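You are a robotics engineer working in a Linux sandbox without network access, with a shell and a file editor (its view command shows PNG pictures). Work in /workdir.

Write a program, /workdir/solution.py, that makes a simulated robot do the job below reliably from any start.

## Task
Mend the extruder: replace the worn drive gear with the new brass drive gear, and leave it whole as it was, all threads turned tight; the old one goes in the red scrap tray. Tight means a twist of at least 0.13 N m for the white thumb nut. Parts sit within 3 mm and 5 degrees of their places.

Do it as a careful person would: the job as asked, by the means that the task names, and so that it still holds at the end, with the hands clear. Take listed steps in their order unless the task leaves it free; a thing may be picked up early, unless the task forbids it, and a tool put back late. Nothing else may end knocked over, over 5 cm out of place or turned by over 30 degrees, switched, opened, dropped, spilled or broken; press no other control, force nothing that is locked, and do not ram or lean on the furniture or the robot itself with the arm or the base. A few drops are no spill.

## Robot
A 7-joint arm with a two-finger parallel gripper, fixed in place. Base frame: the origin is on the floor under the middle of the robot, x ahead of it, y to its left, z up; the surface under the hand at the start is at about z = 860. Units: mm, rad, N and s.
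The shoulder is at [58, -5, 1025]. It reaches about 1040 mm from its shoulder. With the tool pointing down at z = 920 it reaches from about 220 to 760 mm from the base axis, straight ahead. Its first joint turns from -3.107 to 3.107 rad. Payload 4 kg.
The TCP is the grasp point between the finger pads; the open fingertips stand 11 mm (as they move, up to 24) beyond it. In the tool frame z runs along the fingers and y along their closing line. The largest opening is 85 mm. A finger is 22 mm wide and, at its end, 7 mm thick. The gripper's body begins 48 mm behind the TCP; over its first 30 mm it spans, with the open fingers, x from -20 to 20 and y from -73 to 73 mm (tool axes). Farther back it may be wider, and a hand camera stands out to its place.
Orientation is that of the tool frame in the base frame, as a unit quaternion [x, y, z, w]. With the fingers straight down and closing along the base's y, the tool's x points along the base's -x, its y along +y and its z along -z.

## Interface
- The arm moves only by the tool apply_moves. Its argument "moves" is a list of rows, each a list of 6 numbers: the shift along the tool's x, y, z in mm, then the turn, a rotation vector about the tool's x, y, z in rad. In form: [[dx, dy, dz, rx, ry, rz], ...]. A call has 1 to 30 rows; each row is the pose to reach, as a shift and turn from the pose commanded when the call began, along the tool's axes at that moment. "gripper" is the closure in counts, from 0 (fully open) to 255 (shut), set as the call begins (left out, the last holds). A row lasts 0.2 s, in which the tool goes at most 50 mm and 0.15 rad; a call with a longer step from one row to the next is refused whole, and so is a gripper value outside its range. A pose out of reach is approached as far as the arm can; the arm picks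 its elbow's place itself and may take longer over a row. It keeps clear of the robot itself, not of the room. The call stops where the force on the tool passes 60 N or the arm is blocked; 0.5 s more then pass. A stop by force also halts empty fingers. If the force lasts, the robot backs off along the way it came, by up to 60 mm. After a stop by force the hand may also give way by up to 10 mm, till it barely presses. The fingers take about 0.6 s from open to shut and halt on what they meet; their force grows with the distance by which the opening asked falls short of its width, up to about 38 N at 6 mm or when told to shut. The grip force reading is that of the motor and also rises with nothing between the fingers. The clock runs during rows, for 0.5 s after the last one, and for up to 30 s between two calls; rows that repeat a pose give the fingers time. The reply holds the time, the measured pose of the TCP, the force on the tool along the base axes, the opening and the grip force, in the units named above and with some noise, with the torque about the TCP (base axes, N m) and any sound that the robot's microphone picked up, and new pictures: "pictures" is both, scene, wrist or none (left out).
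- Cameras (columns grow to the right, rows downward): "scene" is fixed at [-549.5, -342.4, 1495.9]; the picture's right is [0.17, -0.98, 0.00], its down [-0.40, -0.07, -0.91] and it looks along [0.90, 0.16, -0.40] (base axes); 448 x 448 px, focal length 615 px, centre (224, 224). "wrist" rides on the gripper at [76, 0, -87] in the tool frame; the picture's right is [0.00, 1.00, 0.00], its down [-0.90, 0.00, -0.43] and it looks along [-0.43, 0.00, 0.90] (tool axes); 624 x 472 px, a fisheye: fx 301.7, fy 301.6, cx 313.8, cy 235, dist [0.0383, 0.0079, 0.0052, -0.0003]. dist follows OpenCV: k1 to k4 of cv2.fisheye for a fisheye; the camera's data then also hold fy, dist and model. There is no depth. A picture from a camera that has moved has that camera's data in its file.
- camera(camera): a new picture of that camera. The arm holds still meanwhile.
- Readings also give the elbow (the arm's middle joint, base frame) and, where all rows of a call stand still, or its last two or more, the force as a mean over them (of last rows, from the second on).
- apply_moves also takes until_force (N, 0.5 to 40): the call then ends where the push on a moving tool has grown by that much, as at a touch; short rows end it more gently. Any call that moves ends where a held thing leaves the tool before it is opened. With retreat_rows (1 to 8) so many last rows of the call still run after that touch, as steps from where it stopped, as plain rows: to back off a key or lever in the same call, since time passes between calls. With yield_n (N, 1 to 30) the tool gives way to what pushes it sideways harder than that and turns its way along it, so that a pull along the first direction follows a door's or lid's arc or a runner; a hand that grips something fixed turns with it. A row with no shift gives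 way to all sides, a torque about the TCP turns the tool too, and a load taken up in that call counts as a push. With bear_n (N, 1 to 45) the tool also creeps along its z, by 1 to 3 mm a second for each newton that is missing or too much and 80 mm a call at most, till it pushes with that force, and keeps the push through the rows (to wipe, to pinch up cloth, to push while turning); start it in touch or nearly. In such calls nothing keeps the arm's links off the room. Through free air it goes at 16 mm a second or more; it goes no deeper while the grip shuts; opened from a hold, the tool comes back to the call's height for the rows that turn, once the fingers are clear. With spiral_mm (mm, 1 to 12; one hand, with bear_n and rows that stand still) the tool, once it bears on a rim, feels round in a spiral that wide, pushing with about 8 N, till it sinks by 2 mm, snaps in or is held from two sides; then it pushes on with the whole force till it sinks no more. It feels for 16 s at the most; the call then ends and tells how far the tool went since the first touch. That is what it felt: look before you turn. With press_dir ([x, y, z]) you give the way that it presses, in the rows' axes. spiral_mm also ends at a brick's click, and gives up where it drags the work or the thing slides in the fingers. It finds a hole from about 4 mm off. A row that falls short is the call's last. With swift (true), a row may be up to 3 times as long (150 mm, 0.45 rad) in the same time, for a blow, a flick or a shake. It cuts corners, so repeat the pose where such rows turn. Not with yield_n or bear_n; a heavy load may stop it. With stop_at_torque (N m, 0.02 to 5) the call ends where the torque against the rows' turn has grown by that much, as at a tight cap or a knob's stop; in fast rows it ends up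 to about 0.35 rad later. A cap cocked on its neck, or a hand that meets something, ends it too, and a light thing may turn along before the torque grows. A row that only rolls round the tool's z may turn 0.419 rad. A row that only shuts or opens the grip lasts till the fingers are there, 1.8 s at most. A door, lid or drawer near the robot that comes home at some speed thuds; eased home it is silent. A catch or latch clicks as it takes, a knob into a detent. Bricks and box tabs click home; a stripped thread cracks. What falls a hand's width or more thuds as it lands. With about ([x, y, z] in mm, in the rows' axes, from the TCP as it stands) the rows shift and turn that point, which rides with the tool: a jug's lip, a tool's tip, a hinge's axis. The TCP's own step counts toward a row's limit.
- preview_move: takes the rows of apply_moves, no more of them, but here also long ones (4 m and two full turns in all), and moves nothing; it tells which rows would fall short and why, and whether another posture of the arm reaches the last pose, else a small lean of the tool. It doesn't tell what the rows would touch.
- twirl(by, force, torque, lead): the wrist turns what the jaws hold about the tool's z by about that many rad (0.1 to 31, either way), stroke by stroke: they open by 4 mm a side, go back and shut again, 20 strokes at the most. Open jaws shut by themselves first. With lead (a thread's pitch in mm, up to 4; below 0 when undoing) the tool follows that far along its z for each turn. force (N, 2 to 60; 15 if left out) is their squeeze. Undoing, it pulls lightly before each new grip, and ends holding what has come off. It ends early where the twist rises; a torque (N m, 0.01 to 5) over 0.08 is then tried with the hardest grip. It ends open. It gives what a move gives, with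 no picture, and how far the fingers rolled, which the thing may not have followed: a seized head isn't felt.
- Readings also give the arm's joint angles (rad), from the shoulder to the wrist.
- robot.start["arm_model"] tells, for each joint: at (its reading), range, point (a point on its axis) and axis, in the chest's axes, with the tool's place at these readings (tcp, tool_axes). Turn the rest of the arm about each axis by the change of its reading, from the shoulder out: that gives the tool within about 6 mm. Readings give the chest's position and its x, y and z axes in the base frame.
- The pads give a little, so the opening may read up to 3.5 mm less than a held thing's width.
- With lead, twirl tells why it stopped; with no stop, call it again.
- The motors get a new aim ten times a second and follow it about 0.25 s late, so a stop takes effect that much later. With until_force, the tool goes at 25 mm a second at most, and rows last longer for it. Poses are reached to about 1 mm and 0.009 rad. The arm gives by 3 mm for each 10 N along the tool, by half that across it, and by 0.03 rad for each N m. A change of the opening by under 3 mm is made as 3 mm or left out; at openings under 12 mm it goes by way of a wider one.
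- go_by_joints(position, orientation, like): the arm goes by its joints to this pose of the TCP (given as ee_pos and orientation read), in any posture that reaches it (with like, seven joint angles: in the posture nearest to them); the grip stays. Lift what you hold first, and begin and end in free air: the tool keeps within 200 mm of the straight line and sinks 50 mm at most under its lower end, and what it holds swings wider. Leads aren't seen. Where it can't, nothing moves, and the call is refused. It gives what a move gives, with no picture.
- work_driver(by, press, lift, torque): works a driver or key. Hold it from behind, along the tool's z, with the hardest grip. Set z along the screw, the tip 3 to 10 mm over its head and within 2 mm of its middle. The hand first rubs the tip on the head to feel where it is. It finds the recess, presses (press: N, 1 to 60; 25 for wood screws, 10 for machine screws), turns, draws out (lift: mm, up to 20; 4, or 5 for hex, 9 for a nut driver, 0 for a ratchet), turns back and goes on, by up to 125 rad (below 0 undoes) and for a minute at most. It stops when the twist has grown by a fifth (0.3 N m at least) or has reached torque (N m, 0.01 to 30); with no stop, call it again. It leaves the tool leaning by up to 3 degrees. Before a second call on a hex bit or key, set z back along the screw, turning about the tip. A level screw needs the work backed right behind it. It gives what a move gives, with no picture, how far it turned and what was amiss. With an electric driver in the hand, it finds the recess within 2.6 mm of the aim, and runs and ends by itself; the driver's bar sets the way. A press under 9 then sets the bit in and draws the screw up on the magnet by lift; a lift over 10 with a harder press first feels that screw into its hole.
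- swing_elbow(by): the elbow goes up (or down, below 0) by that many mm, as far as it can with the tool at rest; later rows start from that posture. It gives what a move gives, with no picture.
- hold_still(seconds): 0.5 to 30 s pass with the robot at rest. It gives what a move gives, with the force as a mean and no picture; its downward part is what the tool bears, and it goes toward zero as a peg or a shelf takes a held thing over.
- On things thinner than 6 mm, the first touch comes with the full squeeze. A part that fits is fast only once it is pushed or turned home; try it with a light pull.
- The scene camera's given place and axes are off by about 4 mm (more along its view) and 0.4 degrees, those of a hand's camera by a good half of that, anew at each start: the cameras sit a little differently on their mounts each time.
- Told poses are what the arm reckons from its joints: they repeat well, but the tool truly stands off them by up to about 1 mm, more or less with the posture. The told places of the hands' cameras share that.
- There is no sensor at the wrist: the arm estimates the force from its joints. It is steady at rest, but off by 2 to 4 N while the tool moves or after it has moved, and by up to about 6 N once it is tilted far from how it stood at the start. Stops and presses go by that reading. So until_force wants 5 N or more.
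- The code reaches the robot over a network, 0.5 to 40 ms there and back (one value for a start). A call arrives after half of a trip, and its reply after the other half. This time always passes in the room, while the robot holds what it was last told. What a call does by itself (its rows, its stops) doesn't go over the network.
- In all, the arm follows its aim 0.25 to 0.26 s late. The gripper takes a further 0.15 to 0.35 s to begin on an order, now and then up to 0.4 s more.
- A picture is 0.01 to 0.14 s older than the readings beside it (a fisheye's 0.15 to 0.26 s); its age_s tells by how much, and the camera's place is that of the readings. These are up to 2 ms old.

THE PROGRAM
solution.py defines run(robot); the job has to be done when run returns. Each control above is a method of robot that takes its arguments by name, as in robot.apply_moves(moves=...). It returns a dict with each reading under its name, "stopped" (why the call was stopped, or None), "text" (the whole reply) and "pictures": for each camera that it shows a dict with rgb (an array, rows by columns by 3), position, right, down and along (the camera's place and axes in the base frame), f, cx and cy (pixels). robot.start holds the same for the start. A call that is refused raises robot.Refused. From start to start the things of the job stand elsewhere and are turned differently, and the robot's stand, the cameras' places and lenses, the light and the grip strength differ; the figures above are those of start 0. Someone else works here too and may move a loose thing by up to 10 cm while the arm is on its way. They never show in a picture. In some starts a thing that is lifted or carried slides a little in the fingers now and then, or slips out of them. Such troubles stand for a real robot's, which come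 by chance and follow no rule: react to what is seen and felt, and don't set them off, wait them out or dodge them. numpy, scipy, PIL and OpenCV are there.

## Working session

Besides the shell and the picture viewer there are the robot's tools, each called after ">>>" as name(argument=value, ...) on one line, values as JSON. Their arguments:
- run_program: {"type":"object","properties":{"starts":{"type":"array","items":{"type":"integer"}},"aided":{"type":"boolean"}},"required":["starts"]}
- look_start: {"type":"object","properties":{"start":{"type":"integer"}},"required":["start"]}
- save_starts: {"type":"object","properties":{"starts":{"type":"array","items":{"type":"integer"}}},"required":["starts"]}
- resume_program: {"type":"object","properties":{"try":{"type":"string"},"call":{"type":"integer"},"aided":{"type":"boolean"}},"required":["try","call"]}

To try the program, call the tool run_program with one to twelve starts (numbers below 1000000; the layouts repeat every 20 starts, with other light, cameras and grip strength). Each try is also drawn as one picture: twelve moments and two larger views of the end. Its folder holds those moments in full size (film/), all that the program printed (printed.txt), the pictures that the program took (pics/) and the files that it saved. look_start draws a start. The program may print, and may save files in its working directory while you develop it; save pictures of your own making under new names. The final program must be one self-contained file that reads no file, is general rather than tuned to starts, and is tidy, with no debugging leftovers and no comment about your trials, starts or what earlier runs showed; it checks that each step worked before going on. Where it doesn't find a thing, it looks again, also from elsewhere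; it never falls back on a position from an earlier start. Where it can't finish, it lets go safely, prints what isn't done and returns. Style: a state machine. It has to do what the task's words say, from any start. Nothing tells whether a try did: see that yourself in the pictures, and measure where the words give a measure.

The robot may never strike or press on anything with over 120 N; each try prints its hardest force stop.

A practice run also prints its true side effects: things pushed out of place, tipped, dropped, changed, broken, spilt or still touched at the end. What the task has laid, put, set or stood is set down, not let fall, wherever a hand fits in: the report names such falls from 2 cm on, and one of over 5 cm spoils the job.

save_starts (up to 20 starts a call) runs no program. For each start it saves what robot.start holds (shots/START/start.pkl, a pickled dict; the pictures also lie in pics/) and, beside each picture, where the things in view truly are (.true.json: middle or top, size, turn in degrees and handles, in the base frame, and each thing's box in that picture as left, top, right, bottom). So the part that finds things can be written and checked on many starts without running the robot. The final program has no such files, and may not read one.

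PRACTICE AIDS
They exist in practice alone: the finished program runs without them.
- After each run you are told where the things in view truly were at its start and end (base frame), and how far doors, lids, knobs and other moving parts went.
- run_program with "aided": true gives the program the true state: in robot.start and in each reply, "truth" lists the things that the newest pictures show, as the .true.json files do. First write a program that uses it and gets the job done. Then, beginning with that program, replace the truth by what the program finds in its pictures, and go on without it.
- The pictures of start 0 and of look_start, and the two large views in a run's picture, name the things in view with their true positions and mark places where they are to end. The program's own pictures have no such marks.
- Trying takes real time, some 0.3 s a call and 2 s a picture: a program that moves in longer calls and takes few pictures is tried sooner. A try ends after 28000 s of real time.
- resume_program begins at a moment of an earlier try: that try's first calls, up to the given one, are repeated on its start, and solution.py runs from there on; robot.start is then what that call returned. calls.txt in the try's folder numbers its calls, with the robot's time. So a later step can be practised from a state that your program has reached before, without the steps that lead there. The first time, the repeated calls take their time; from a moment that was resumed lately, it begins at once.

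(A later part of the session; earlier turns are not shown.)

View /workdir/v/a.png

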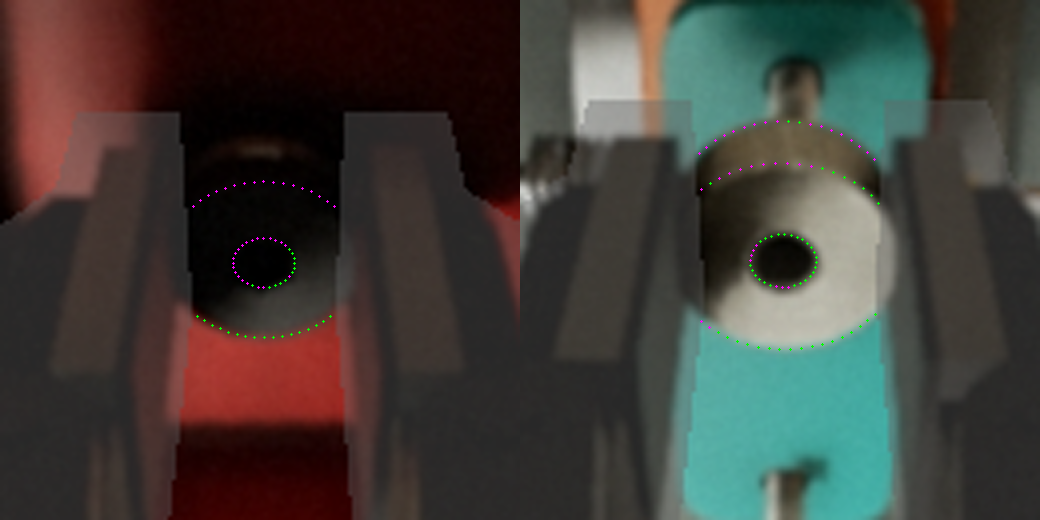

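```bash
cd /workdir && cat mk.sh && wc -l src/*.py && cat src/e_2job.py
```

```text
#!/bin/bash
# usage: mk.sh probe.py
cd /workdir
cat src/a_head.py src/b_vision.py $(ls src/c_*.py 2>/dev/null) src/d_arm.py $(ls src/e_*.py 2>/dev/null) > lib.py
if [ -n "$1" ]; then cat lib.py src/z_dev.py $1 > solution.py; else cp lib.py solution.py; fi
python3 -c "import ast;ast.parse(open('solution.py').read())"
   27 src/a_head.py
  321 src/b_vision.py
  151 src/c_find.py
  162 src/d_arm.py
  205 src/e_1scene.py
  534 src/e_2job.py
   34 src/z_dev.py
 1434 total


# ---------------------------------------------------------------- the job

State = Enum("State", "SURVEY CALIBRATE CHOOSE UNSCREW LIFT_OFF PARK SCRAP SEARCH PICK_UP TURN_UP "
                      "PUT_ON SCREW_DOWN TIGHTEN RECOVER INSPECT GIVE_UP END")

CRUISE = NUT_TOP + 40
PITCH = 1.0
STEEPEST = np.radians(72)
TIGHT = 0.13
TWIST_AIM = 0.2
TRIES = 8


class Job:
    """The state machine: each state is the method of its name, and returns the next state."""

    def __init__(self, robot):
        self.robot, self.arm, self.scene = robot, Arm(robot), Scene()
        self.surveys = []
        self.calibrated = self.inspected = False
        self.part = None
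        self.grasp = None
        self.visits = Counter()

    def run(self):
        state = State.SURVEY
        while state is not State.END:
            state = self.step(state)
        self.report()

    def step(self, state):
        self.visits[state, self.part] += 1
        if self.visits[state, self.part] > (4 * TRIES if state in (State.CHOOSE, State.RECOVER) else TRIES):
            state = State.GIVE_UP
        try:
            return getattr(self, state.name.lower())()
        except (Trouble, self.robot.Refused) as trouble:
            print(f"{state.name}, {self.part.name if self.part else 'kit'}: {trouble}")
            if isinstance(trouble, Dropped):
                self.part.lose(self.arm.pose)
            return State.END if state is State.GIVE_UP else State.RECOVER

    def tries(self, state):
        return self.visits[state, self.part]

    # ---- moving and looking

    def fly(self, pose, z=CRUISE, opening=None):
        """Over everything to a height above a pose, or as near to that as the arm reaches."""
        arm = self.arm
        goal = within_reach(at_height(pose, max(z, CRUISE)))
        if apart(arm.place, pose) > 8 or abs(wrap(arm.yaw - pose[3])) > 0.1:
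            arm.rise_to(CRUISE)
            arm.go(goal, pose[3], **({} if opening is None else {"gripper": counts(opening)}))
        elif opening is not None and abs(arm.opening - opening) > 3:
            arm.open(opening)
        if abs(arm.place[2] - z) > 2:
            arm.go(within_reach(at_height(pose, z)), pose[3])

    def carry(self, pose):
        """Take the held part to above a pose of the hand, low wherever nothing is in the way."""
        arm, part = self.arm, self.part
        points = np.vstack([hand_underside(part.opening), load_underside(part)])
        low = TRAY_RIM + 14 + part.kind.height + part.depth
        high = NUT_TOP + 13 + part.kind.height + part.depth
        start, first, roll = arm.place, arm.yaw, arm.roll_to(pose[3], pose[:3])
        count = int(max(apart(start, pose) / 8, abs(roll) / 0.08)) + 1
        path = np.linspace(np.r_[start, first], np.r_[pose[:3], first + roll], count + 1)
        needed = np.array([self.scene.lowest(p[:3], p[3], points, 14, part) + 12 for p in path])
        blocked = np.flatnonzero(needed > low)
        legs = [(count, low)]
        if len(blocked):
            legs = [(blocked[0] - 1, low), (min(blocked[-1] + 1, count), max(high, needed.max())), (count, low)]
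        reached = -1
        for end, z in legs:
            if end > max(reached, 0) or (end == count > reached):
                if z > arm.place[2]:
                    arm.rise_to(z)
                elif z < arm.place[2] - 10:
                    arm.go(at_height(arm.place, z))
                arm.go(at_height(path[end], z), path[end][3])
                reached = end

    def held_pose(self):
        return np.r_[outward(self.arm.pose, self.grasp[:3]), self.arm.yaw + self.grasp[3]]

    def note_grasp(self, pose):
        self.grasp = np.r_[inward(self.arm.pose, pose[:3]), wrap(pose[3] - self.arm.yaw)]

    def past_load(self, view):
        return view.without(outward(self.held_pose(), self.part.kind.hull)) if self.arm.held_width else view

    def regauge(self):
        """See how far the held part has slid down in the fingers; gives the view, with the part left out."""
        view = self.arm.look()
        pose, share = self.part.kind.gauge(view, self.held_pose(), (0, -4, -8))
        if share < 0.45 or apart(pose, self.held_pose()) > 2:
            raise Unclear("it has shifted in the fingers")
        self.note_grasp(pose)
        return self.past_load(view)

    def locate_extruder(self):
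        """Measure the extruder's pose by its plate, from above; look wider if it isn't there."""
        scene = self.scene
        ahead = 70 if self.arm.held_width and self.part is scene.cover else 20
        for z, aside in ((CRUISE, 0), (CRUISE + 60, 0), (CRUISE, 0), (CRUISE + 90, -50), (CRUISE, 0), (CRUISE, 0)):
            self.fly(scene.on_body(ahead, z, aside), z, None if self.arm.held_width else 46)
            view = self.past_load(self.arm.look())
            pose, share = scene.measure_body(view)
            if share > 0.6:
                moved, scene.body = apart(pose, scene.body), pose
                if z == CRUISE and moved < 10:
                    return view
                continue
            kind, top = (COVER, COVER_TOP) if scene.cover.mounted else (PLATE, PLATE_TOP)
            for guess in kind.guesses([view], scene.on_body(0, top), 200, scene.over_board):
                scene.body = np.r_[at_height(guess, PLATE_TOP), pose[3] + wrap(guess[3] - pose[3], np.pi)]
        raise Trouble("the extruder isn't to be seen")

    def seen_mounted(self):
        """Look from close by whether the part is on its stud or shaft, and note how far over its seat."""
        scene, part = self.scene, self.part
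        for z in (NUT_TOP + 34 if part.kind is NUT else NUT_TOP + 24, CRUISE + 10):
            self.fly(scene.seat(part), z, part.opening)
            view = self.arm.look()
            body, share = scene.measure_body(view)
            if share > 0.6:
                scene.body = body
            pose = part.kind.gauge(view, scene.seat(part), (0, 5, 10, 17))[0]
            found = part.kind.measure([view], pose)[0]
            if found is not None and apart(found, scene.seat(part)) < 2.5:
                part.mounted, part.raised = True, pose[2] - part.seat_top
                return True
        part.lose(scene.seat(part))
        return False

    def check_seated(self, slack=2.2):
        if not self.seen_mounted():
            raise Trouble("it isn't at its seat")
        if abs(self.part.raised) > slack:
            raise Trouble(f"it stands {self.part.raised:.1f} mm over its seat")

    def close_on(self, pose, yaw, clear=0.0):
        """Come down round the part at a pose, by feel from over it or from a height that is clear, and grip it."""
        arm, part = self.arm, self.part
        z = pose[2] + part.depth
        arm.settle(at_height(pose, max(pose[2] + 28, clear)), yaw)
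        if arm.feel_to(z) and arm.place[2] > z + 2.5:
            raise Trouble("the fingers met something on the way down")
        arm.grip(part.kind.width)
        self.note_grasp(pose)
        self.grasp[1] = 0.0

    def take_mounted(self):
        """Grip the part on its stud or shaft, at the height at which it was last seen."""
        pose = self.scene.seat(self.part) + [0, 0, max(self.part.raised, 0.0), 0]
        self.fly(pose, self.arm.place[2], self.part.opening)
        self.close_on(pose, pose[3])

    def take_nut(self):
        self.locate_extruder()
        self.check_seated(slack=12)
        self.take_mounted()

    def wind(self, way, **options):
        """Twirl the gripped nut down (way 1) or up (-1) its stud, level with it; gives why that ended."""
        arm, seat = self.arm, self.scene.seat(self.part)
        z, lowest = arm.place[2], seat[2] + self.part.depth
        for _ in range(5):
            reply = arm.twirl(by=31 * way, lead=PITCH * way, **options)
            if reply["stopped"]:
                return reply["stopped"]
            z = np.clip(z - PITCH * reply["fingers rolled"] / (2 * np.pi), lowest, lowest + 6)
            arm.go(at_height(arm.place, z))
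        return "the thread has no end"

    def draw_off(self, z):
        """Lift the held part off its stud or shaft, without taking the extruder along."""
        if self.arm.feel_to(z, force=8.0) and self.arm.place[2] < z - 4:
            self.arm.open(self.part.opening)
            raise Trouble("it doesn't come off")
        self.part.mounted = self.part.finished = False

    def set_down(self, floor):
        """Lower the held part till it stands on a level face, and let go."""
        arm, part = self.arm, self.part
        top = floor + part.kind.height
        if arm.feel_to(top - self.grasp[2] - 4) and self.held_pose()[2] > top + 5:
            with suppress(Unclear):
                self.regauge()
            if self.held_pose()[2] > top + 7:
                self.scene.clutter = np.vstack([self.scene.clutter, arm.place[:2]])
                raise Trouble("something is in the way under it")
        part.lose(np.r_[at_height(self.held_pose(), top), self.held_pose()[3]])
        arm.open(part.kind.width + 10)
        arm.rise_to(top + 45)
        if not self.scene.find_loose(part, [arm.look()], part.last_seen, 10):
            raise Trouble("it isn't where it was set down")

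    # ---- the states

    def survey(self):
        """Find the board, and on it the extruder."""
        arm, scene = self.arm, self.scene
        arm.mount, views = np.zeros(6), []
        for bearing in np.radians([-22, -45, 5]):
            arm.rise_to(1200)
            arm.swing_to(at_height(SHOULDER + 450 * heading(bearing), 1200), bearing - 2.0)
            views.append(arm.look())
            for guess in MAT.guesses(views, at_height(arm.place, MAT_TOP), 480):
                away = np.cos(guess[3] + np.pi / 2 - azimuth(guess)) > 0
                scene.board = fit(views, MAT_SHAPE, guess + [0, 0, 0, 0 if away else np.pi])[0]
                self.surveys = views[:]
                for x in (220, 40, -140):
                    arm.go(within_reach(scene.on_board(x, -20, 1110)), scene.board[3])
                    self.surveys.append(arm.look())
                centre = scene.on_board(0, 0, COVER_TOP - COVER.height / 2)
                for cover in COVER.guesses(self.surveys[-2:], centre, 330, scene.over_board):
                    yaw = scene.board[3] + wrap(cover[3] - scene.board[3], np.pi)
                    scene.body = np.r_[at_height(cover, PLATE_TOP), yaw]
                    return State.CALIBRATE
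        raise Trouble("the kit isn't to be seen")

    def calibrate(self):
        """Learn how the camera sits on the hand, then place the rest of the kit."""
        arm, scene = self.arm, self.scene
        self.fly(scene.on_body(0, 0), CRUISE + 55)
        views = [arm.look()]
        scene.body = fit(views, PLATE_SHAPE, scene.body, first_reach=12)[0]
        middle = azimuth(scene.body) + np.pi
        for yaw in (scene.body[3], middle + 2.3, middle + 0.8, middle - 0.8, middle - 2.3):
            arm.go(at_height(scene.body, CRUISE), yaw)
            views.append(arm.look())
        mount, body, share = solve_mount(self.surveys[-3:] + views, scene.body)
        if share < 0.5 or np.mean(Match(views[1], PLATE_SHAPE, body, 2).agrees(body)) < 0.45:
            raise Trouble("the extruder doesn't look as it should")
        arm.mount, scene.body = mount, body
        for view in self.surveys:
            view.correct(mount)
        board = MAT.guesses(self.surveys, scene.board, 400)[0]
        board[3] = scene.board[3] + wrap(board[3] - scene.board[3], np.pi)
        scene.board = fit(self.surveys, MAT_SHAPE, board)[0]
        views = self.surveys[-3:]
        scene.tray = TRAY.find(views, scene.on_board(0, 0, TRAY_RIM), 300, scene.near_board)[0]
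        if scene.tray is None or not scene.find_loose(scene.brass, views, scene.board, 300):
            raise Trouble("the tray or the brass gear isn't to be seen")
        scene.note_clutter(self.surveys)
        self.calibrated = True
        return State.CHOOSE

    def next_part(self):
        """First what has gone astray, then what covers the next part to be dealt with, then that part."""
        scene = self.scene
        for part in scene.parts:
            astray = part.pose is None or part.pose[2] > PLATE_TOP or part.kind.lean
            if astray and not part.mounted and not part.finished:
                return part
        due = scene.due()
        if due is None or due.kind is NUT:
            return due
        return next((part for part in (*scene.nuts, scene.cover) if part.mounted), due)

    def destination(self):
        """Where the held part goes: it is parked unless all that comes before it is done."""
        if self.part is self.scene.worn:
            return State.SCRAP
        if self.part.kind.lean:
            return State.TURN_UP
        return State.PUT_ON if self.part is self.scene.due() else State.PARK

    def choose(self):
        self.part = part = self.next_part()
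        if part is None:
            return State.INSPECT
        if not part.mounted:
            return State.SEARCH if part.pose is None else State.PICK_UP
        if part.kind is NUT:
            once_more = part is self.scene.due() and self.tries(State.SCREW_DOWN) % 2 == 1
            return State.SCREW_DOWN if once_more else State.UNSCREW
        return State.LIFT_OFF

    def unscrew(self):
        nut = self.part
        self.take_nut()
        if nut.raised > 4:
            # A nut that merely sits on its stud binds unless its thread is started first.
            self.arm.twirl(by=2 * np.pi, force=20, torque=TWIST_AIM, lead=PITCH)
        outcome = self.wind(-1, force=20 if self.tries(State.UNSCREW) == 1 else 35)
        if "come off" not in outcome:
            raise Trouble(outcome)
        self.arm.grip(nut.kind.width)
        self.draw_off(STUD_TOP + 7 + nut.kind.height + nut.depth)
        return self.destination()

    def lift_off(self):
        scene, part = self.scene, self.part
        view = self.locate_extruder()
        if part is scene.worn:
            rings = [outward(scene.on_body(side * IDLER_X, GEAR_TOP - 5), ring(6.8)[0]) for side in (-1, 1)]
            idlers = tint_of(redness, view.colours(rings)).mean(1)
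            if abs(idlers[0] - idlers[1]) < 0.1:
                raise Trouble("it can't be told from the idler")
            scene.worn.seat_x = scene.brass.seat_x = SHAFT_X if idlers[0] > idlers[1] else -SHAFT_X
        self.take_mounted()
        self.draw_off((STUD_TOP if part is scene.cover else GEAR_TOP + 2) + 4 + part.kind.height + part.depth)
        return self.destination()

    def park(self):
        pose = self.scene.parking_place(self.part)
        self.carry(pose)
        self.set_down(MAT_TOP)
        return State.CHOOSE

    def scrap(self):
        scene = self.scene
        for z in (TRAY_RIM + 60, CRUISE + 60, TRAY_RIM + 60, CRUISE + 100, TRAY_RIM + 60):
            self.carry(scene.tray)
            self.arm.go(within_reach(at_height(scene.tray, z)))
            tray = TRAY.find([self.past_load(self.arm.look())], scene.tray, 130, scene.near_board)[0]
            if tray is not None:
                moved, scene.tray = apart(tray, scene.tray), tray
                if moved < 6:
                    self.arm.go(at_height(tray, TRAY_RIM + 30), tray[3])
                    self.set_down(TRAY_FLOOR)
                    self.part.finished = True
                    return State.CHOOSE
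        raise Trouble("the tray isn't to be seen")

    def search(self):
        """Look for a part on its seat and where it was lost, then all along the board."""
        scene, part = self.scene, self.part
        if apart(part.last_seen, scene.seat(part)) < 15 and self.seen_mounted():
            return State.CHOOSE
        x, y, _ = inward(scene.board, part.last_seen[:3])
        lookouts = [(x + 25, y, CRUISE, 0), (x - 25, y, CRUISE + 50, np.pi)]
        along = sorted(product((-170, -20, 130, 280), (-50, 40)), key=lambda place: apart(place, (x, y)))
        lookouts += [(*place, CRUISE + 60, 0) for place in along]
        for x, y, z, turn in np.roll(lookouts, 1 - self.tries(State.SEARCH), axis=0):
            lookout = scene.on_board(x, np.clip(y, -90, 60), z) + [0, 0, 0, turn]
            self.fly(lookout, z, 70)
            if scene.find_loose(part, [self.arm.look()], np.r_[lookout[:3], part.last_seen[3]], 160):
                return State.CHOOSE
        raise Trouble("it isn't to be seen")

    def clear_over(self, yaw):
        """The lowest height over the loose part to which the open hand may go without feeling its way."""
        part = self.part
        return self.scene.lowest(part.pose[:3], yaw, hand_underside(part.opening), 10, part) + 6

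    def look_closely(self):
        """Measure a loose part's pose from where the hand will take it, else from higher up; true if seen."""
        scene, part = self.scene, self.part
        expected, yaw = part.pose, scene.grasp_yaw(part)
        low = max(expected[2] + 32, self.clear_over(yaw))
        for ahead, z in ((0, low), (60, CRUISE)):
            self.fly(np.r_[expected[:3] + ahead * heading(yaw), yaw], z, part.opening)
            view = self.arm.look()
            if scene.find_loose(part, [view], expected, 30 + 1.5 * ahead):
                if part.kind is BRASS_GEAR:
                    part.pose[3] = scene.body[3] + wrap(hexagon_yaw(view, part.pose) - scene.body[3], np.pi / 3)
                elif part.kind is FALLEN_BRASS_GEAR:
                    part.pose[3] = tooth_yaw(view, part.pose)
                elif part.kind.round:
                    part.pose[3] = scene.board[3]
                return True
        part.lose(expected)
        return False

    def pick_up(self):
        arm, part = self.arm, self.part
        for _ in range(4):
            expected, kind = part.pose, part.kind
            if not self.look_closely():
                return State.SEARCH
            if apart(part.pose, expected) < 8 and part.kind is kind:
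                break
        if apart(part.pose, expected) >= 8:
            raise Trouble("it is seen somewhere else each time")
        yaw = self.scene.grasp_yaw(part)
        if abs(wrap(yaw - arm.yaw)) > 0.6 or apart(part.pose, arm.place) > 8:
            self.fly(np.r_[part.pose[:3], yaw], CRUISE)
        self.close_on(part.pose, yaw, self.clear_over(yaw))
        part.pose = None
        if not part.kind.lean:
            view = arm.look()
            pose = part.kind.measure([view], self.held_pose())[0]
            if pose is not None:
                self.note_grasp(pose)
            if part.kind is BRASS_GEAR:
                self.grasp[3] = wrap(hexagon_yaw(view, self.held_pose()) - arm.yaw, np.pi / 3)
            elif part.kind is NUT:
                self.grasp[3] = 0.0
        return self.destination()

    def turn_up(self):
        """Put a fallen part on the mat with the hand tilted, so that it stands up, or more nearly so."""
        arm, part = self.arm, self.part
        hub_behind = part in self.scene.nuts and not part.kind.round and abs(self.grasp[3]) > np.pi / 2
        tilt = 0.0 if hub_behind else min(part.kind.lean, STEEPEST)
        pose = self.scene.tilting_place(part, tilt)
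        self.carry(pose)
        arm.go(at_height(pose, max(arm.place[2], pose[2] + 40)), pose[3], tilt)
        arm.feel_to(pose[2] - 3)
        part.lose(pose)
        arm.open(part.opening)
        arm.rise_to(CRUISE)
        arm.go(arm.place)
        return State.SEARCH

    def aim(self):
        """The pose of the hand at which the held part is in its seat."""
        seat = self.scene.seat(self.part)
        yaw = seat[3] - self.grasp[3]
        return np.r_[seat[:3] - turned(self.grasp[:3], yaw), yaw]

    def put_on(self):
        arm, scene, part = self.arm, self.scene, self.part
        entry = (GEAR_TOP + 2 if part is scene.brass else STUD_TOP) + part.kind.height - part.seat_top
        home = entry - 4.7 if part.kind is NUT else 0.0
        self.carry(self.aim())
        for attempt in range(3):
            arm.go(self.aim() + [0, 0, entry + 13, 0], self.aim()[3])
            body, share = scene.measure_body(self.regauge())
            if attempt or share < 0.55 or apart(outward(body, [part.seat_x, 0, 0]), scene.seat(part)) > 1.2:
                self.locate_extruder()
                self.fly(self.aim(), self.aim()[2] + entry + 13)
                self.regauge()
            aim = self.aim()
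            arm.settle(aim + [0, 0, entry + 3, 0], aim[3])
            arm.feel_to(aim[2] + home - 3)
            if arm.place[2] > aim[2] + home + 2:
                arm.send([np.zeros(6)] * 2, bear_n=8, spiral_mm=2 + attempt)
            if arm.place[2] > aim[2] + home + 2 and part is scene.brass:
                arm.roll(np.radians([2, 4, 6, 3, 0, -3, -6, -3, 0]), bear_n=8)
            if arm.place[2] < aim[2] + home + 2:
                break
            arm.feel_to(aim[2] + entry + 8, force=8.0)
        else:
            raise Trouble("it doesn't go on")
        part.mounted = True
        if part.kind is NUT:
            return State.SCREW_DOWN
        arm.open(part.opening)
        self.check_seated()
        part.finished = True
        return State.CHOOSE

    def screw_down(self):
        arm, nut = self.arm, self.part
        if not arm.held_width:
            self.take_nut()
        self.wind(1, force=20, torque=TWIST_AIM)
        arm.open(nut.opening)
        arm.rise_to(CRUISE)
        self.locate_extruder()
        self.check_seated()
        return State.TIGHTEN

    def tighten(self):
        """Turn on in small steps, and measure the twist by how much it falls as the fingers let go."""
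        arm, nut = self.arm, self.part
        self.close_on(self.scene.seat(nut), arm.yaw)
        twists = []
        for _ in range(5):
            readings = []
            for _ in range(6):
                arm.roll([0.035])
                readings.append(arm.twist)
            arm.open(nut.opening)
            twists.append(np.mean(readings[2:]) - arm.twist)
            if len(twists) > 1 and np.mean(twists[-3:]) > TIGHT + 0.04:
                break
            arm.grip(nut.kind.width)
        arm.open(nut.opening)
        arm.rise_to(CRUISE)
        twist = np.mean(twists[-3:])
        if twist < TIGHT:
            raise Trouble(f"it resists with only {twist:.2f} N m")
        print(f"{nut.name}: tight at {twist:.2f} N m")
        nut.finished = True
        return State.CHOOSE

    def recover(self):
        """Get the hand free: a held part goes on the mat, and all is looked at anew."""
        if not self.calibrated:
            return State.SURVEY
        if self.arm.held_width:
            return State.PARK
        self.arm.open(max(self.arm.opening, self.part.opening if self.part else 40))
        self.arm.rise_to(CRUISE)
        self.arm.go(self.arm.place)
        for part in self.scene.parts:
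            if part.pose is not None and not part.finished:
                part.lose(part.pose)
        return State.CHOOSE

    def inspect(self):
        """With both nuts down at their seats, the cover and the gear are home under them."""
        scene = self.scene
        self.locate_extruder()
        for self.part in scene.nuts:
            self.part.finished = False
            self.check_seated()
            self.part.finished = True
        self.fly(scene.on_body(0, 0), CRUISE + 70)
        self.inspected = True
        return State.END

    def give_up(self):
        arm = self.arm
        if arm.held_width:
            try:
                self.park()
            except Trouble:
                if arm.held_width:
                    arm.feel_to(BENCH + self.part.kind.height + self.part.depth)
        arm.open(max(arm.opening, 40))
        arm.rise_to(CRUISE)
        return State.END

    def report(self):
        scene = self.scene
        aims = [(scene.worn, "in the scrap tray"), (scene.brass, "on the shaft"), (scene.cover, "back on")]
        aims += [(nut, "back on and tight") for nut in scene.nuts]
        for part, aim in aims:
            if not part.finished:
                print(f"Not done: the {part.name} isn't {aim}.")
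        print("The extruder is mended." if self.inspected else "Gave up before the job was done.")


def run(robot):
    Job(robot).run()
```

```bash
cd /workdir && cat src/a_head.py src/d_arm.py src/e_1scene.py
```

```text
"""Mend the extruder: swap its worn drive gear for the brass one.

Lengths are in mm, angles in rad, forces in N. A pose is [x, y, z, yaw] in the base frame, z being
the height of the thing's top face.
"""
from collections import Counter
from contextlib import suppress
from copy import copy
from enum import Enum
from itertools import product

import cv2
import numpy as np
from scipy import ndimage
from scipy.optimize import least_squares
from scipy.spatial import cKDTree
from scipy.spatial.transform import Rotation

# Heights of the bench and of the kit's faces over it.
BENCH = 860.0
MAT_TOP = BENCH + 9
TRAY_FLOOR, TRAY_RIM = MAT_TOP + 4, MAT_TOP + 24
BASE_TOP, PLATE_TOP = MAT_TOP + 12, MAT_TOP + 54
GEAR_TOP, COVER_TOP, STUD_TOP, NUT_TOP = PLATE_TOP + 16, PLATE_TOP + 26, PLATE_TOP + 37, PLATE_TOP + 39
# Places along the extruder's plate, from its middle.
STUD_X, SHAFT_X, IDLER_X = 36.0, 10.0, 12.5



# ---------------------------------------------------------------- the arm

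SHOULDER = np.array([60.0, 0.0, 1025.0])
WRIST_BACK = 310.0


class Trouble(Exception):
    """A step didn't work."""


class Unclear(Trouble):
    """The held part doesn't look as it should."""


class Dropped(Trouble):
    """The held part has left the fingers."""


def hand_turn(yaw, tilt=0.0):
    return Rotation.from_euler("ZY", [yaw, tilt]) * FINGERS_DOWN


def counts(opening):
    return int(round(np.interp(opening, [0, 18.1, 27.9, 45.1, 65.1, 85.3], [255, 200, 170, 120, 60, 0])))


def at_height(point, z):
    return np.array([point[0], point[1], z], float)


def spare_reach(place):
    """How much farther out the arm could hold the TCP, with the fingers down."""
    offset = np.asarray(place)[..., :3] - SHOULDER
    return np.sqrt(730.0 ** 2 - (offset[..., 2] + WRIST_BACK) ** 2) - np.hypot(offset[..., 0], offset[..., 1])


def azimuth(place):
    return np.arctan2(place[..., 1] - SHOULDER[1], place[..., 0] - SHOULDER[0])


def within_reach(place):
    return place[:3] + min(spare_reach(place), 0) * heading(azimuth(place))


def wrist_angle(yaw, place):
    """How far a yaw of the hand at a place is from the middle of the wrist's range."""
    return wrap(yaw - azimuth(place) + np.pi)


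class Arm:
    """Works with the fingers down, or tilted toward its yaw; its camera is on the opposite side."""

    def __init__(self, robot):
        self.robot = robot
        self.mount = np.zeros(6)
        self.held_width = None
        self.read(robot.start)

    def read(self, reply):
        self.place = np.array(reply["ee_pos"], float)
        self.turn = Rotation.from_quat(reply["orientation"])
        self.yaw, self.tilt, _ = (self.turn * FINGERS_DOWN.inv()).as_euler("ZYX").tolist()
        self.pose = np.r_[self.place, self.yaw]
        self.opening = float(reply["grip_width"])
        self.twist = float(reply["ft_torque"][2])
        self.wrist = float(reply["joint angles"][6])
        if self.held_width and self.opening < self.held_width - 6:
            self.held_width = None
            raise Dropped("it slipped out of the fingers")
        return reply

    def send(self, rows, **options):
        """Run rows; true if something stopped them."""
        rows = [[float(value) for value in row] for row in rows]
        return bool(self.read(self.robot.apply_moves(moves=rows, **options))["stopped"])

    def row(self, place, yaw, tilt):
        back = self.turn.inv()
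        return np.r_[back.apply(place - self.place), (back * hand_turn(yaw, tilt)).as_rotvec()]

    def roll_to(self, yaw, place):
        """The roll that leads to a yaw at a place without passing the wrist's limit."""
        short = wrap(yaw - self.yaw)
        wanted = wrist_angle(yaw, place) - self.wrist
        return short + 2 * np.pi * round((wanted - short) / (2 * np.pi))

    def path(self, place, yaw, tilt):
        """Poses along the straight way to a pose, a row apart."""
        roll = 0.0 if yaw is None else self.roll_to(yaw, place)
        count = int(np.ceil(max(np.linalg.norm(place - self.place) / 35, np.hypot(roll, tilt - self.tilt) / 0.13, 1)))
        return np.linspace([*self.pose, self.tilt], [*place, self.yaw + roll, tilt], count + 1)[1:]

    def go(self, place, yaw=None, tilt=0.0, **options):
        """A straight move through free air."""
        place = np.array(place[:3], float)
        path = self.path(place, yaw, tilt)
        for done in range(0, len(path), 30):
            if self.send([self.row(p[:3], p[3], p[4]) for p in path[done:done + 30]], **options):
                raise Trouble("the arm was stopped on its way")
        if np.linalg.norm(self.place - place) > 5 or abs(wrap(self.yaw - path[-1, 3])) + abs(self.tilt - tilt) > 0.1:
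            raise Trouble("the arm fell short of its aim")

    def settle(self, place, yaw, tilt=0.0):
        """Go to a pose and take out most of what the joints' friction leaves."""
        self.go(place, yaw, tilt)
        for _ in range(3):
            if apart(self.place, place) < 0.45 and abs(wrap(self.yaw - yaw)) < 0.01:
                break
            self.send([0.6 * self.row(place[:3], yaw, tilt)])

    def shift(self, heights, **options):
        """Straight up or down through these heights over the present one."""
        return self.send([np.r_[self.turn.inv().apply(height * UP), 0, 0, 0] for height in heights], **options)

    def rise_to(self, z):
        if z > self.place[2] + 1:
            height = z - self.place[2]
            self.shift(np.linspace(0, height, int(height / 25) + 2)[1:])
        if self.place[2] < z - 5:
            raise Trouble("the arm can't rise here")

    def feel_to(self, z, force=6.0):
        """Creep up or down to a height, or till something resists; true if something did."""
        for _ in range(3):
            before = self.place[2]
            count = int(np.clip(np.ceil(abs(z - before) / 1.8), 1, 30))
            if not self.shift(np.linspace(0, z - before, count + 1)[1:], until_force=force):
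                return False
            if abs(self.place[2] - before) < 1.5 or abs(self.place[2] - z) < 6:
                break
        return True

    def roll(self, angles, **options):
        """Turn clockwise, as seen from above, through these angles."""
        return self.send([[0, 0, 0, 0, 0, angle] for angle in angles], **options)

    def open(self, opening):
        self.held_width = None
        self.send([np.zeros(6)], gripper=counts(opening))

    def grip(self, width):
        self.send([np.zeros(6)], gripper=255)
        if abs(self.opening - width) > 2.5:
            raise Trouble("the fingers didn't close on it")
        self.held_width = width

    def twirl(self, **options):
        self.held_width = None
        return self.read(self.robot.twirl(**options))

    def swing_to(self, place, yaw):
        """Go by the joints, into a posture with the elbow up and the wrist free to turn."""
        like = [azimuth(place), 0.2, 0.0, 1.3, 0.0, 1.6, wrist_angle(yaw, place)]
        self.read(self.robot.go_by_joints(position=place.tolist(), like=[float(q) for q in like],
                                          orientation=hand_turn(yaw).as_quat().tolist()))

    def look(self):
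        self.read(self.robot.hold_still(seconds=0.5))
        picture = self.robot.camera(camera="wrist")["pictures"]["wrist"]
        return View(picture, self.mount, self.place, self.turn, self.opening)


# ---------------------------------------------------------------- what stands where

class Part:
    """A part of the extruder; of the kinds that it can look like, the first is the upright one."""

    def __init__(self, name, kinds, seat_x, seat_top, mounted=True):
        self.name, self.kinds, self.kind = name, kinds, kinds[0]
        self.seat_x, self.seat_top = seat_x, seat_top
        self.opening = self.kind.width + 13
        self.mounted, self.raised = mounted, 0.0
        self.pose = self.last_seen = None
        self.finished = False

    @property
    def depth(self):
        return self.kind.depth

    def lose(self, last_seen):
        self.mounted, self.pose, self.last_seen, self.kind = False, None, last_seen, self.kinds[0]


def underside(boxes):
    """Points that cover level boxes, each given as x from, x to, half its width in y, z."""
    return np.array([(x, y, z) for x0, x1, half, z in boxes
                     for x in np.linspace(x0, x1, int((x1 - x0) / 9) + 2)
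                     for y in np.linspace(-half, half, int(2 * half / 9) + 2)])


def hand_underside(opening):
    half = opening / 2
    return underside([(-11, 11, half + 9, -fingertip(opening)), (-14, 14, half + 24, -8), (-20, 20, half + 34, 18),
                      (-22, 22, 70, 44), (-40, 40, 45, 76), (-105, -40, 45, 68)])


def load_underside(part):
    kind = part.kind
    return underside([(-kind.length / 2, kind.length / 2, kind.width / 2, -part.depth - kind.height)])


def line_of_sight(part):
    """Points that must be free for the hand's camera to see the held part."""
    near, half = -part.kind.length / 2, part.kind.width / 2
    return np.linspace([(near, y, -part.depth) for y in (-half, 0, half)], [(-76, 0, 87)] * 3, 10)[2:].reshape(-1, 3)


class Scene:
    """The kit as last seen. The board's y points away from the robot, to the leaflet."""

    def __init__(self):
        self.board = self.body = self.tray = None
        self.clutter = np.zeros((0, 2))
        self.nuts = [Part("first thumb nut", [NUT, *FALLEN_NUTS], -STUD_X, NUT_TOP),
                     Part("second thumb nut", [NUT, *FALLEN_NUTS], STUD_X, NUT_TOP)]
        self.cover = Part("cover", [COVER], 0.0, COVER_TOP)
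        self.worn = Part("worn gear", [WORN_GEAR, FALLEN_WORN_GEAR], 0.0, GEAR_TOP)
        self.brass = Part("brass gear", [BRASS_GEAR, FALLEN_BRASS_GEAR], 0.0, GEAR_TOP, mounted=False)
        self.parts = [*self.nuts, self.cover, self.worn, self.brass]

    def due(self):
        """The next part that has to get to its place."""
        return next((part for part in (self.worn, self.brass, self.cover, *self.nuts) if not part.finished), None)

    def on_body(self, x, z, y=0.0):
        return np.r_[at_height(outward(self.body, [x, y, 0]), z), self.body[3]]

    def on_board(self, x, y, z):
        return np.r_[at_height(outward(self.board, [x, y, 0]), z), self.board[3]]

    def seat(self, part):
        return self.on_body(part.seat_x, part.seat_top)

    def measure_body(self, view):
        """The extruder's pose by the edges of its plate, and their share."""
        if self.cover.mounted:
            view = view.without(outward(self.seat(self.cover), COVER.hull))
        return fit([view], PLATE_SHAPE, self.body)

    def over_board(self, points, margin=0.0):
        return MAT.distance(inward(self.board, points)) < margin

    def near_board(self, points):
        return self.over_board(points, 45)

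    def blocks(self, without=None):
        """What stands on the bench, as boxes: pose of the top face, half length, half width."""
        yield self.board, 280, 90
        yield self.on_body(0, BASE_TOP), 60, 42
        yield self.on_body(0, PLATE_TOP), 47, 23
        yield self.on_body(0, GEAR_TOP + 3), 9, 58
        yield self.on_body(0, GEAR_TOP + 2), 24, 11
        if self.cover.mounted:
            yield self.seat(self.cover), 47, 17
        for nut in self.nuts:
            half = 11.5 if nut.mounted else 5
            yield self.seat(nut), half, half
        if self.tray is not None:
            yield self.tray - [0, 0, TRAY_RIM - TRAY_FLOOR, 0], 45, 37.5
            for side in (-1, 1):
                yield np.r_[outward(self.tray, [side * 43.5, 0, 0]), self.tray[3]], 1.5, 37.5
                yield np.r_[outward(self.tray, [0, side * 36, 0]), self.tray[3]], 45, 1.5
        for part in self.parts:
            if part.pose is not None and part is not without:
                yield part.pose, part.kind.length / 2, part.kind.width / 2

    def ground(self, points, margin=0.0, without=None):
        """The height of the highest thing within a margin of each point."""
        behind = inward(self.board, points)[..., 1] + margin - 105
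        height = BENCH + np.clip(2.3 * behind, 0, 245)
        for pose, half_x, half_y in self.blocks(without):
            near = box_distance(inward(pose, points), half_x, half_y) < margin
            height = np.where(near, np.maximum(height, pose[2]), height)
        return height

    def lowest(self, places, yaw, points, margin, without=None):
        """The lowest TCP, over each place, at which these points of the hand touch nothing."""
        spread = np.asarray(places)[..., None, :3] + turned(points, yaw)
        cluttered = np.isfinite(cKDTree(self.clutter).query(spread[..., :2], distance_upper_bound=margin / 2 + 3)[0])
        heights = np.maximum(self.ground(spread, margin, without), cluttered * (MAT_TOP + 10))
        return np.max(heights - points[:, 2], axis=-1)

    def note_clutter(self, views):
        """Note where none of the views shows bare mat, though no part is known to stand there."""
        points = grid_about(self.board, 290, 3)
        points = points[self.over_board(points, -3) & (self.ground(points, 4) == MAT_TOP)][None]
        bare = np.zeros(points.shape[1], bool)
        for view in views:
            rgb, shown = view.colours(points)[0] + 4, view.shows(points)[0]
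            if shown.sum() > 100:
                ratio = rgb / np.median(rgb[shown], axis=0)
                bare |= shown & (np.ptp(ratio, axis=1) < 0.2 * ratio.max(1)) & (ratio.min(1) < 1.35)
        self.clutter = points[0, ~bare, :2]

    def free_place(self, part, points, turns, reachable):
        """A pose of the hand near the extruder at which the lowest of its points is on bare mat, and all have room."""
        z = MAT_TOP - points[:, 2].min()
        low = points[z + points[:, 2] < MAT_TOP + 1]
        places = grid_about(at_height(self.board, z), 290, 8).reshape(-1, 3)
        places = places[self.over_board(places, -20) & (spare_reach(places + 80 * UP) > 5)]
        costs = np.linalg.norm(places - at_height(self.body, z), axis=1)
        for other in self.parts:
            if other.pose is not None and other is not part:
                costs += 3 * np.maximum(45 - other.kind.distance(inward(other.pose, places)), 0)
        for margin in (12, 8, 5):
            choices = []
            for rank, yaw in enumerate(self.board[3] + np.radians(turns)):
                free = self.over_board(places[:, None] + turned(low, yaw), 8 - margin).all(1) & reachable(places, yaw)
                free[free] = self.lowest(places[free], yaw, points, margin, part) < z + 0.1
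                choices += [(cost + 50 * rank, *place, yaw) for cost, place in zip(costs[free], places[free])]
            if choices:
                return np.array(min(choices)[1:])
        raise Trouble("there is no free place on the mat")

    def parking_place(self, part):
        points = np.vstack([load_underside(part), hand_underside(part.opening), line_of_sight(part)])
        return self.free_place(part, points, (0, -90, 90, 180),
                               lambda places, yaw: np.abs(wrist_angle(yaw, places)) < 2.7)

    def tilting_place(self, part, tilt):
        """A place where the hand can tilt away from the leaflet, with its wrist clear of the shoulder."""
        hand = np.vstack([hand_underside(part.opening), underside([(38, 46, 46, z) for z in range(130, 340, 25)])])
        points = np.vstack([tilted(hand, tilt), tilted(hand, tilt / 2) + 20 * UP, hand + 20 * UP])

        def reachable(places, yaw):
            wrists = places + turned(tilted(WRIST_BACK * UP, tilt), yaw)
            return (self.over_board(places, -35) & (np.linalg.norm(wrists - SHOULDER, axis=1) > 280)
                    & (np.abs(wrist_angle(yaw, places)) < 2.1))

        return self.free_place(part, points, (-90, -60, -120, -30, -150), reachable)

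    def grasp_yaw(self, part):
        """The first of the yaws that fit a loose part at which the open hand has room, else the best."""
        place = part.pose[:3] + part.depth * UP
        hand = hand_underside(part.opening)
        step = 60 if part.kind is BRASS_GEAR else 30 if part.kind.round else 180
        yaws = part.pose[3] + np.radians(sorted(range(step - 180, 181, step), key=abs))
        yaws = yaws[np.abs(wrist_angle(yaws, place)) < 2.8]
        for points, margin in ((np.vstack([hand, line_of_sight(part)]), 5), (hand, 5), (hand, 2), (hand, -1)):
            for yaw in yaws:
                if self.lowest(place, yaw, points, margin, part) < place[2] + 0.5:
                    return yaw
        return min(yaws, key=lambda yaw: self.lowest(place, yaw, hand, -1, part))

    def find_loose(self, part, views, near, reach):
        """Note where the part is, on whatever level face, and which way up; true if it was found."""
        twins = [p for p in self.parts if p is not part and p.kinds[0].shape is part.kinds[0].shape]
        taken = [self.seat(p) if p.mounted else p.pose for p in twins if p.mounted or p.pose is not None]

        def allowed(tops):
            free = self.near_board(tops) & (np.abs(self.ground(tops, 0, part) - floor) < 0.5)
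            for pose in taken:
                free &= np.linalg.norm(tops - pose[:3], axis=-1) > 15
            rays = np.array([np.linspace(tops, view.place, 30) for view in views])
            return free & (self.ground(rays, 0, part) < rays[..., 2]).all(1).any(0)

        part.pose, part.kind, best = None, part.kinds[0], 0.0
        for kind, floor in product(part.kinds, (MAT_TOP, BENCH, TRAY_FLOOR, BASE_TOP, PLATE_TOP, COVER_TOP)):
            # A fallen nut's faint edges would also fit the room's floor, beyond the rim of the bench.
            if best < 0.8 and not (kind in FALLEN_NUTS and floor == BENCH):
                pose, share = kind.find(views, np.r_[near[:2], floor + kind.height, near[3]], reach, allowed)
                score = share - 0.04 * (kind.lean > 0) - 0.04 * (floor != MAT_TOP)
                if score > best:
                    part.pose, part.kind, best = pose, kind, score
        return part.pose is not None
```

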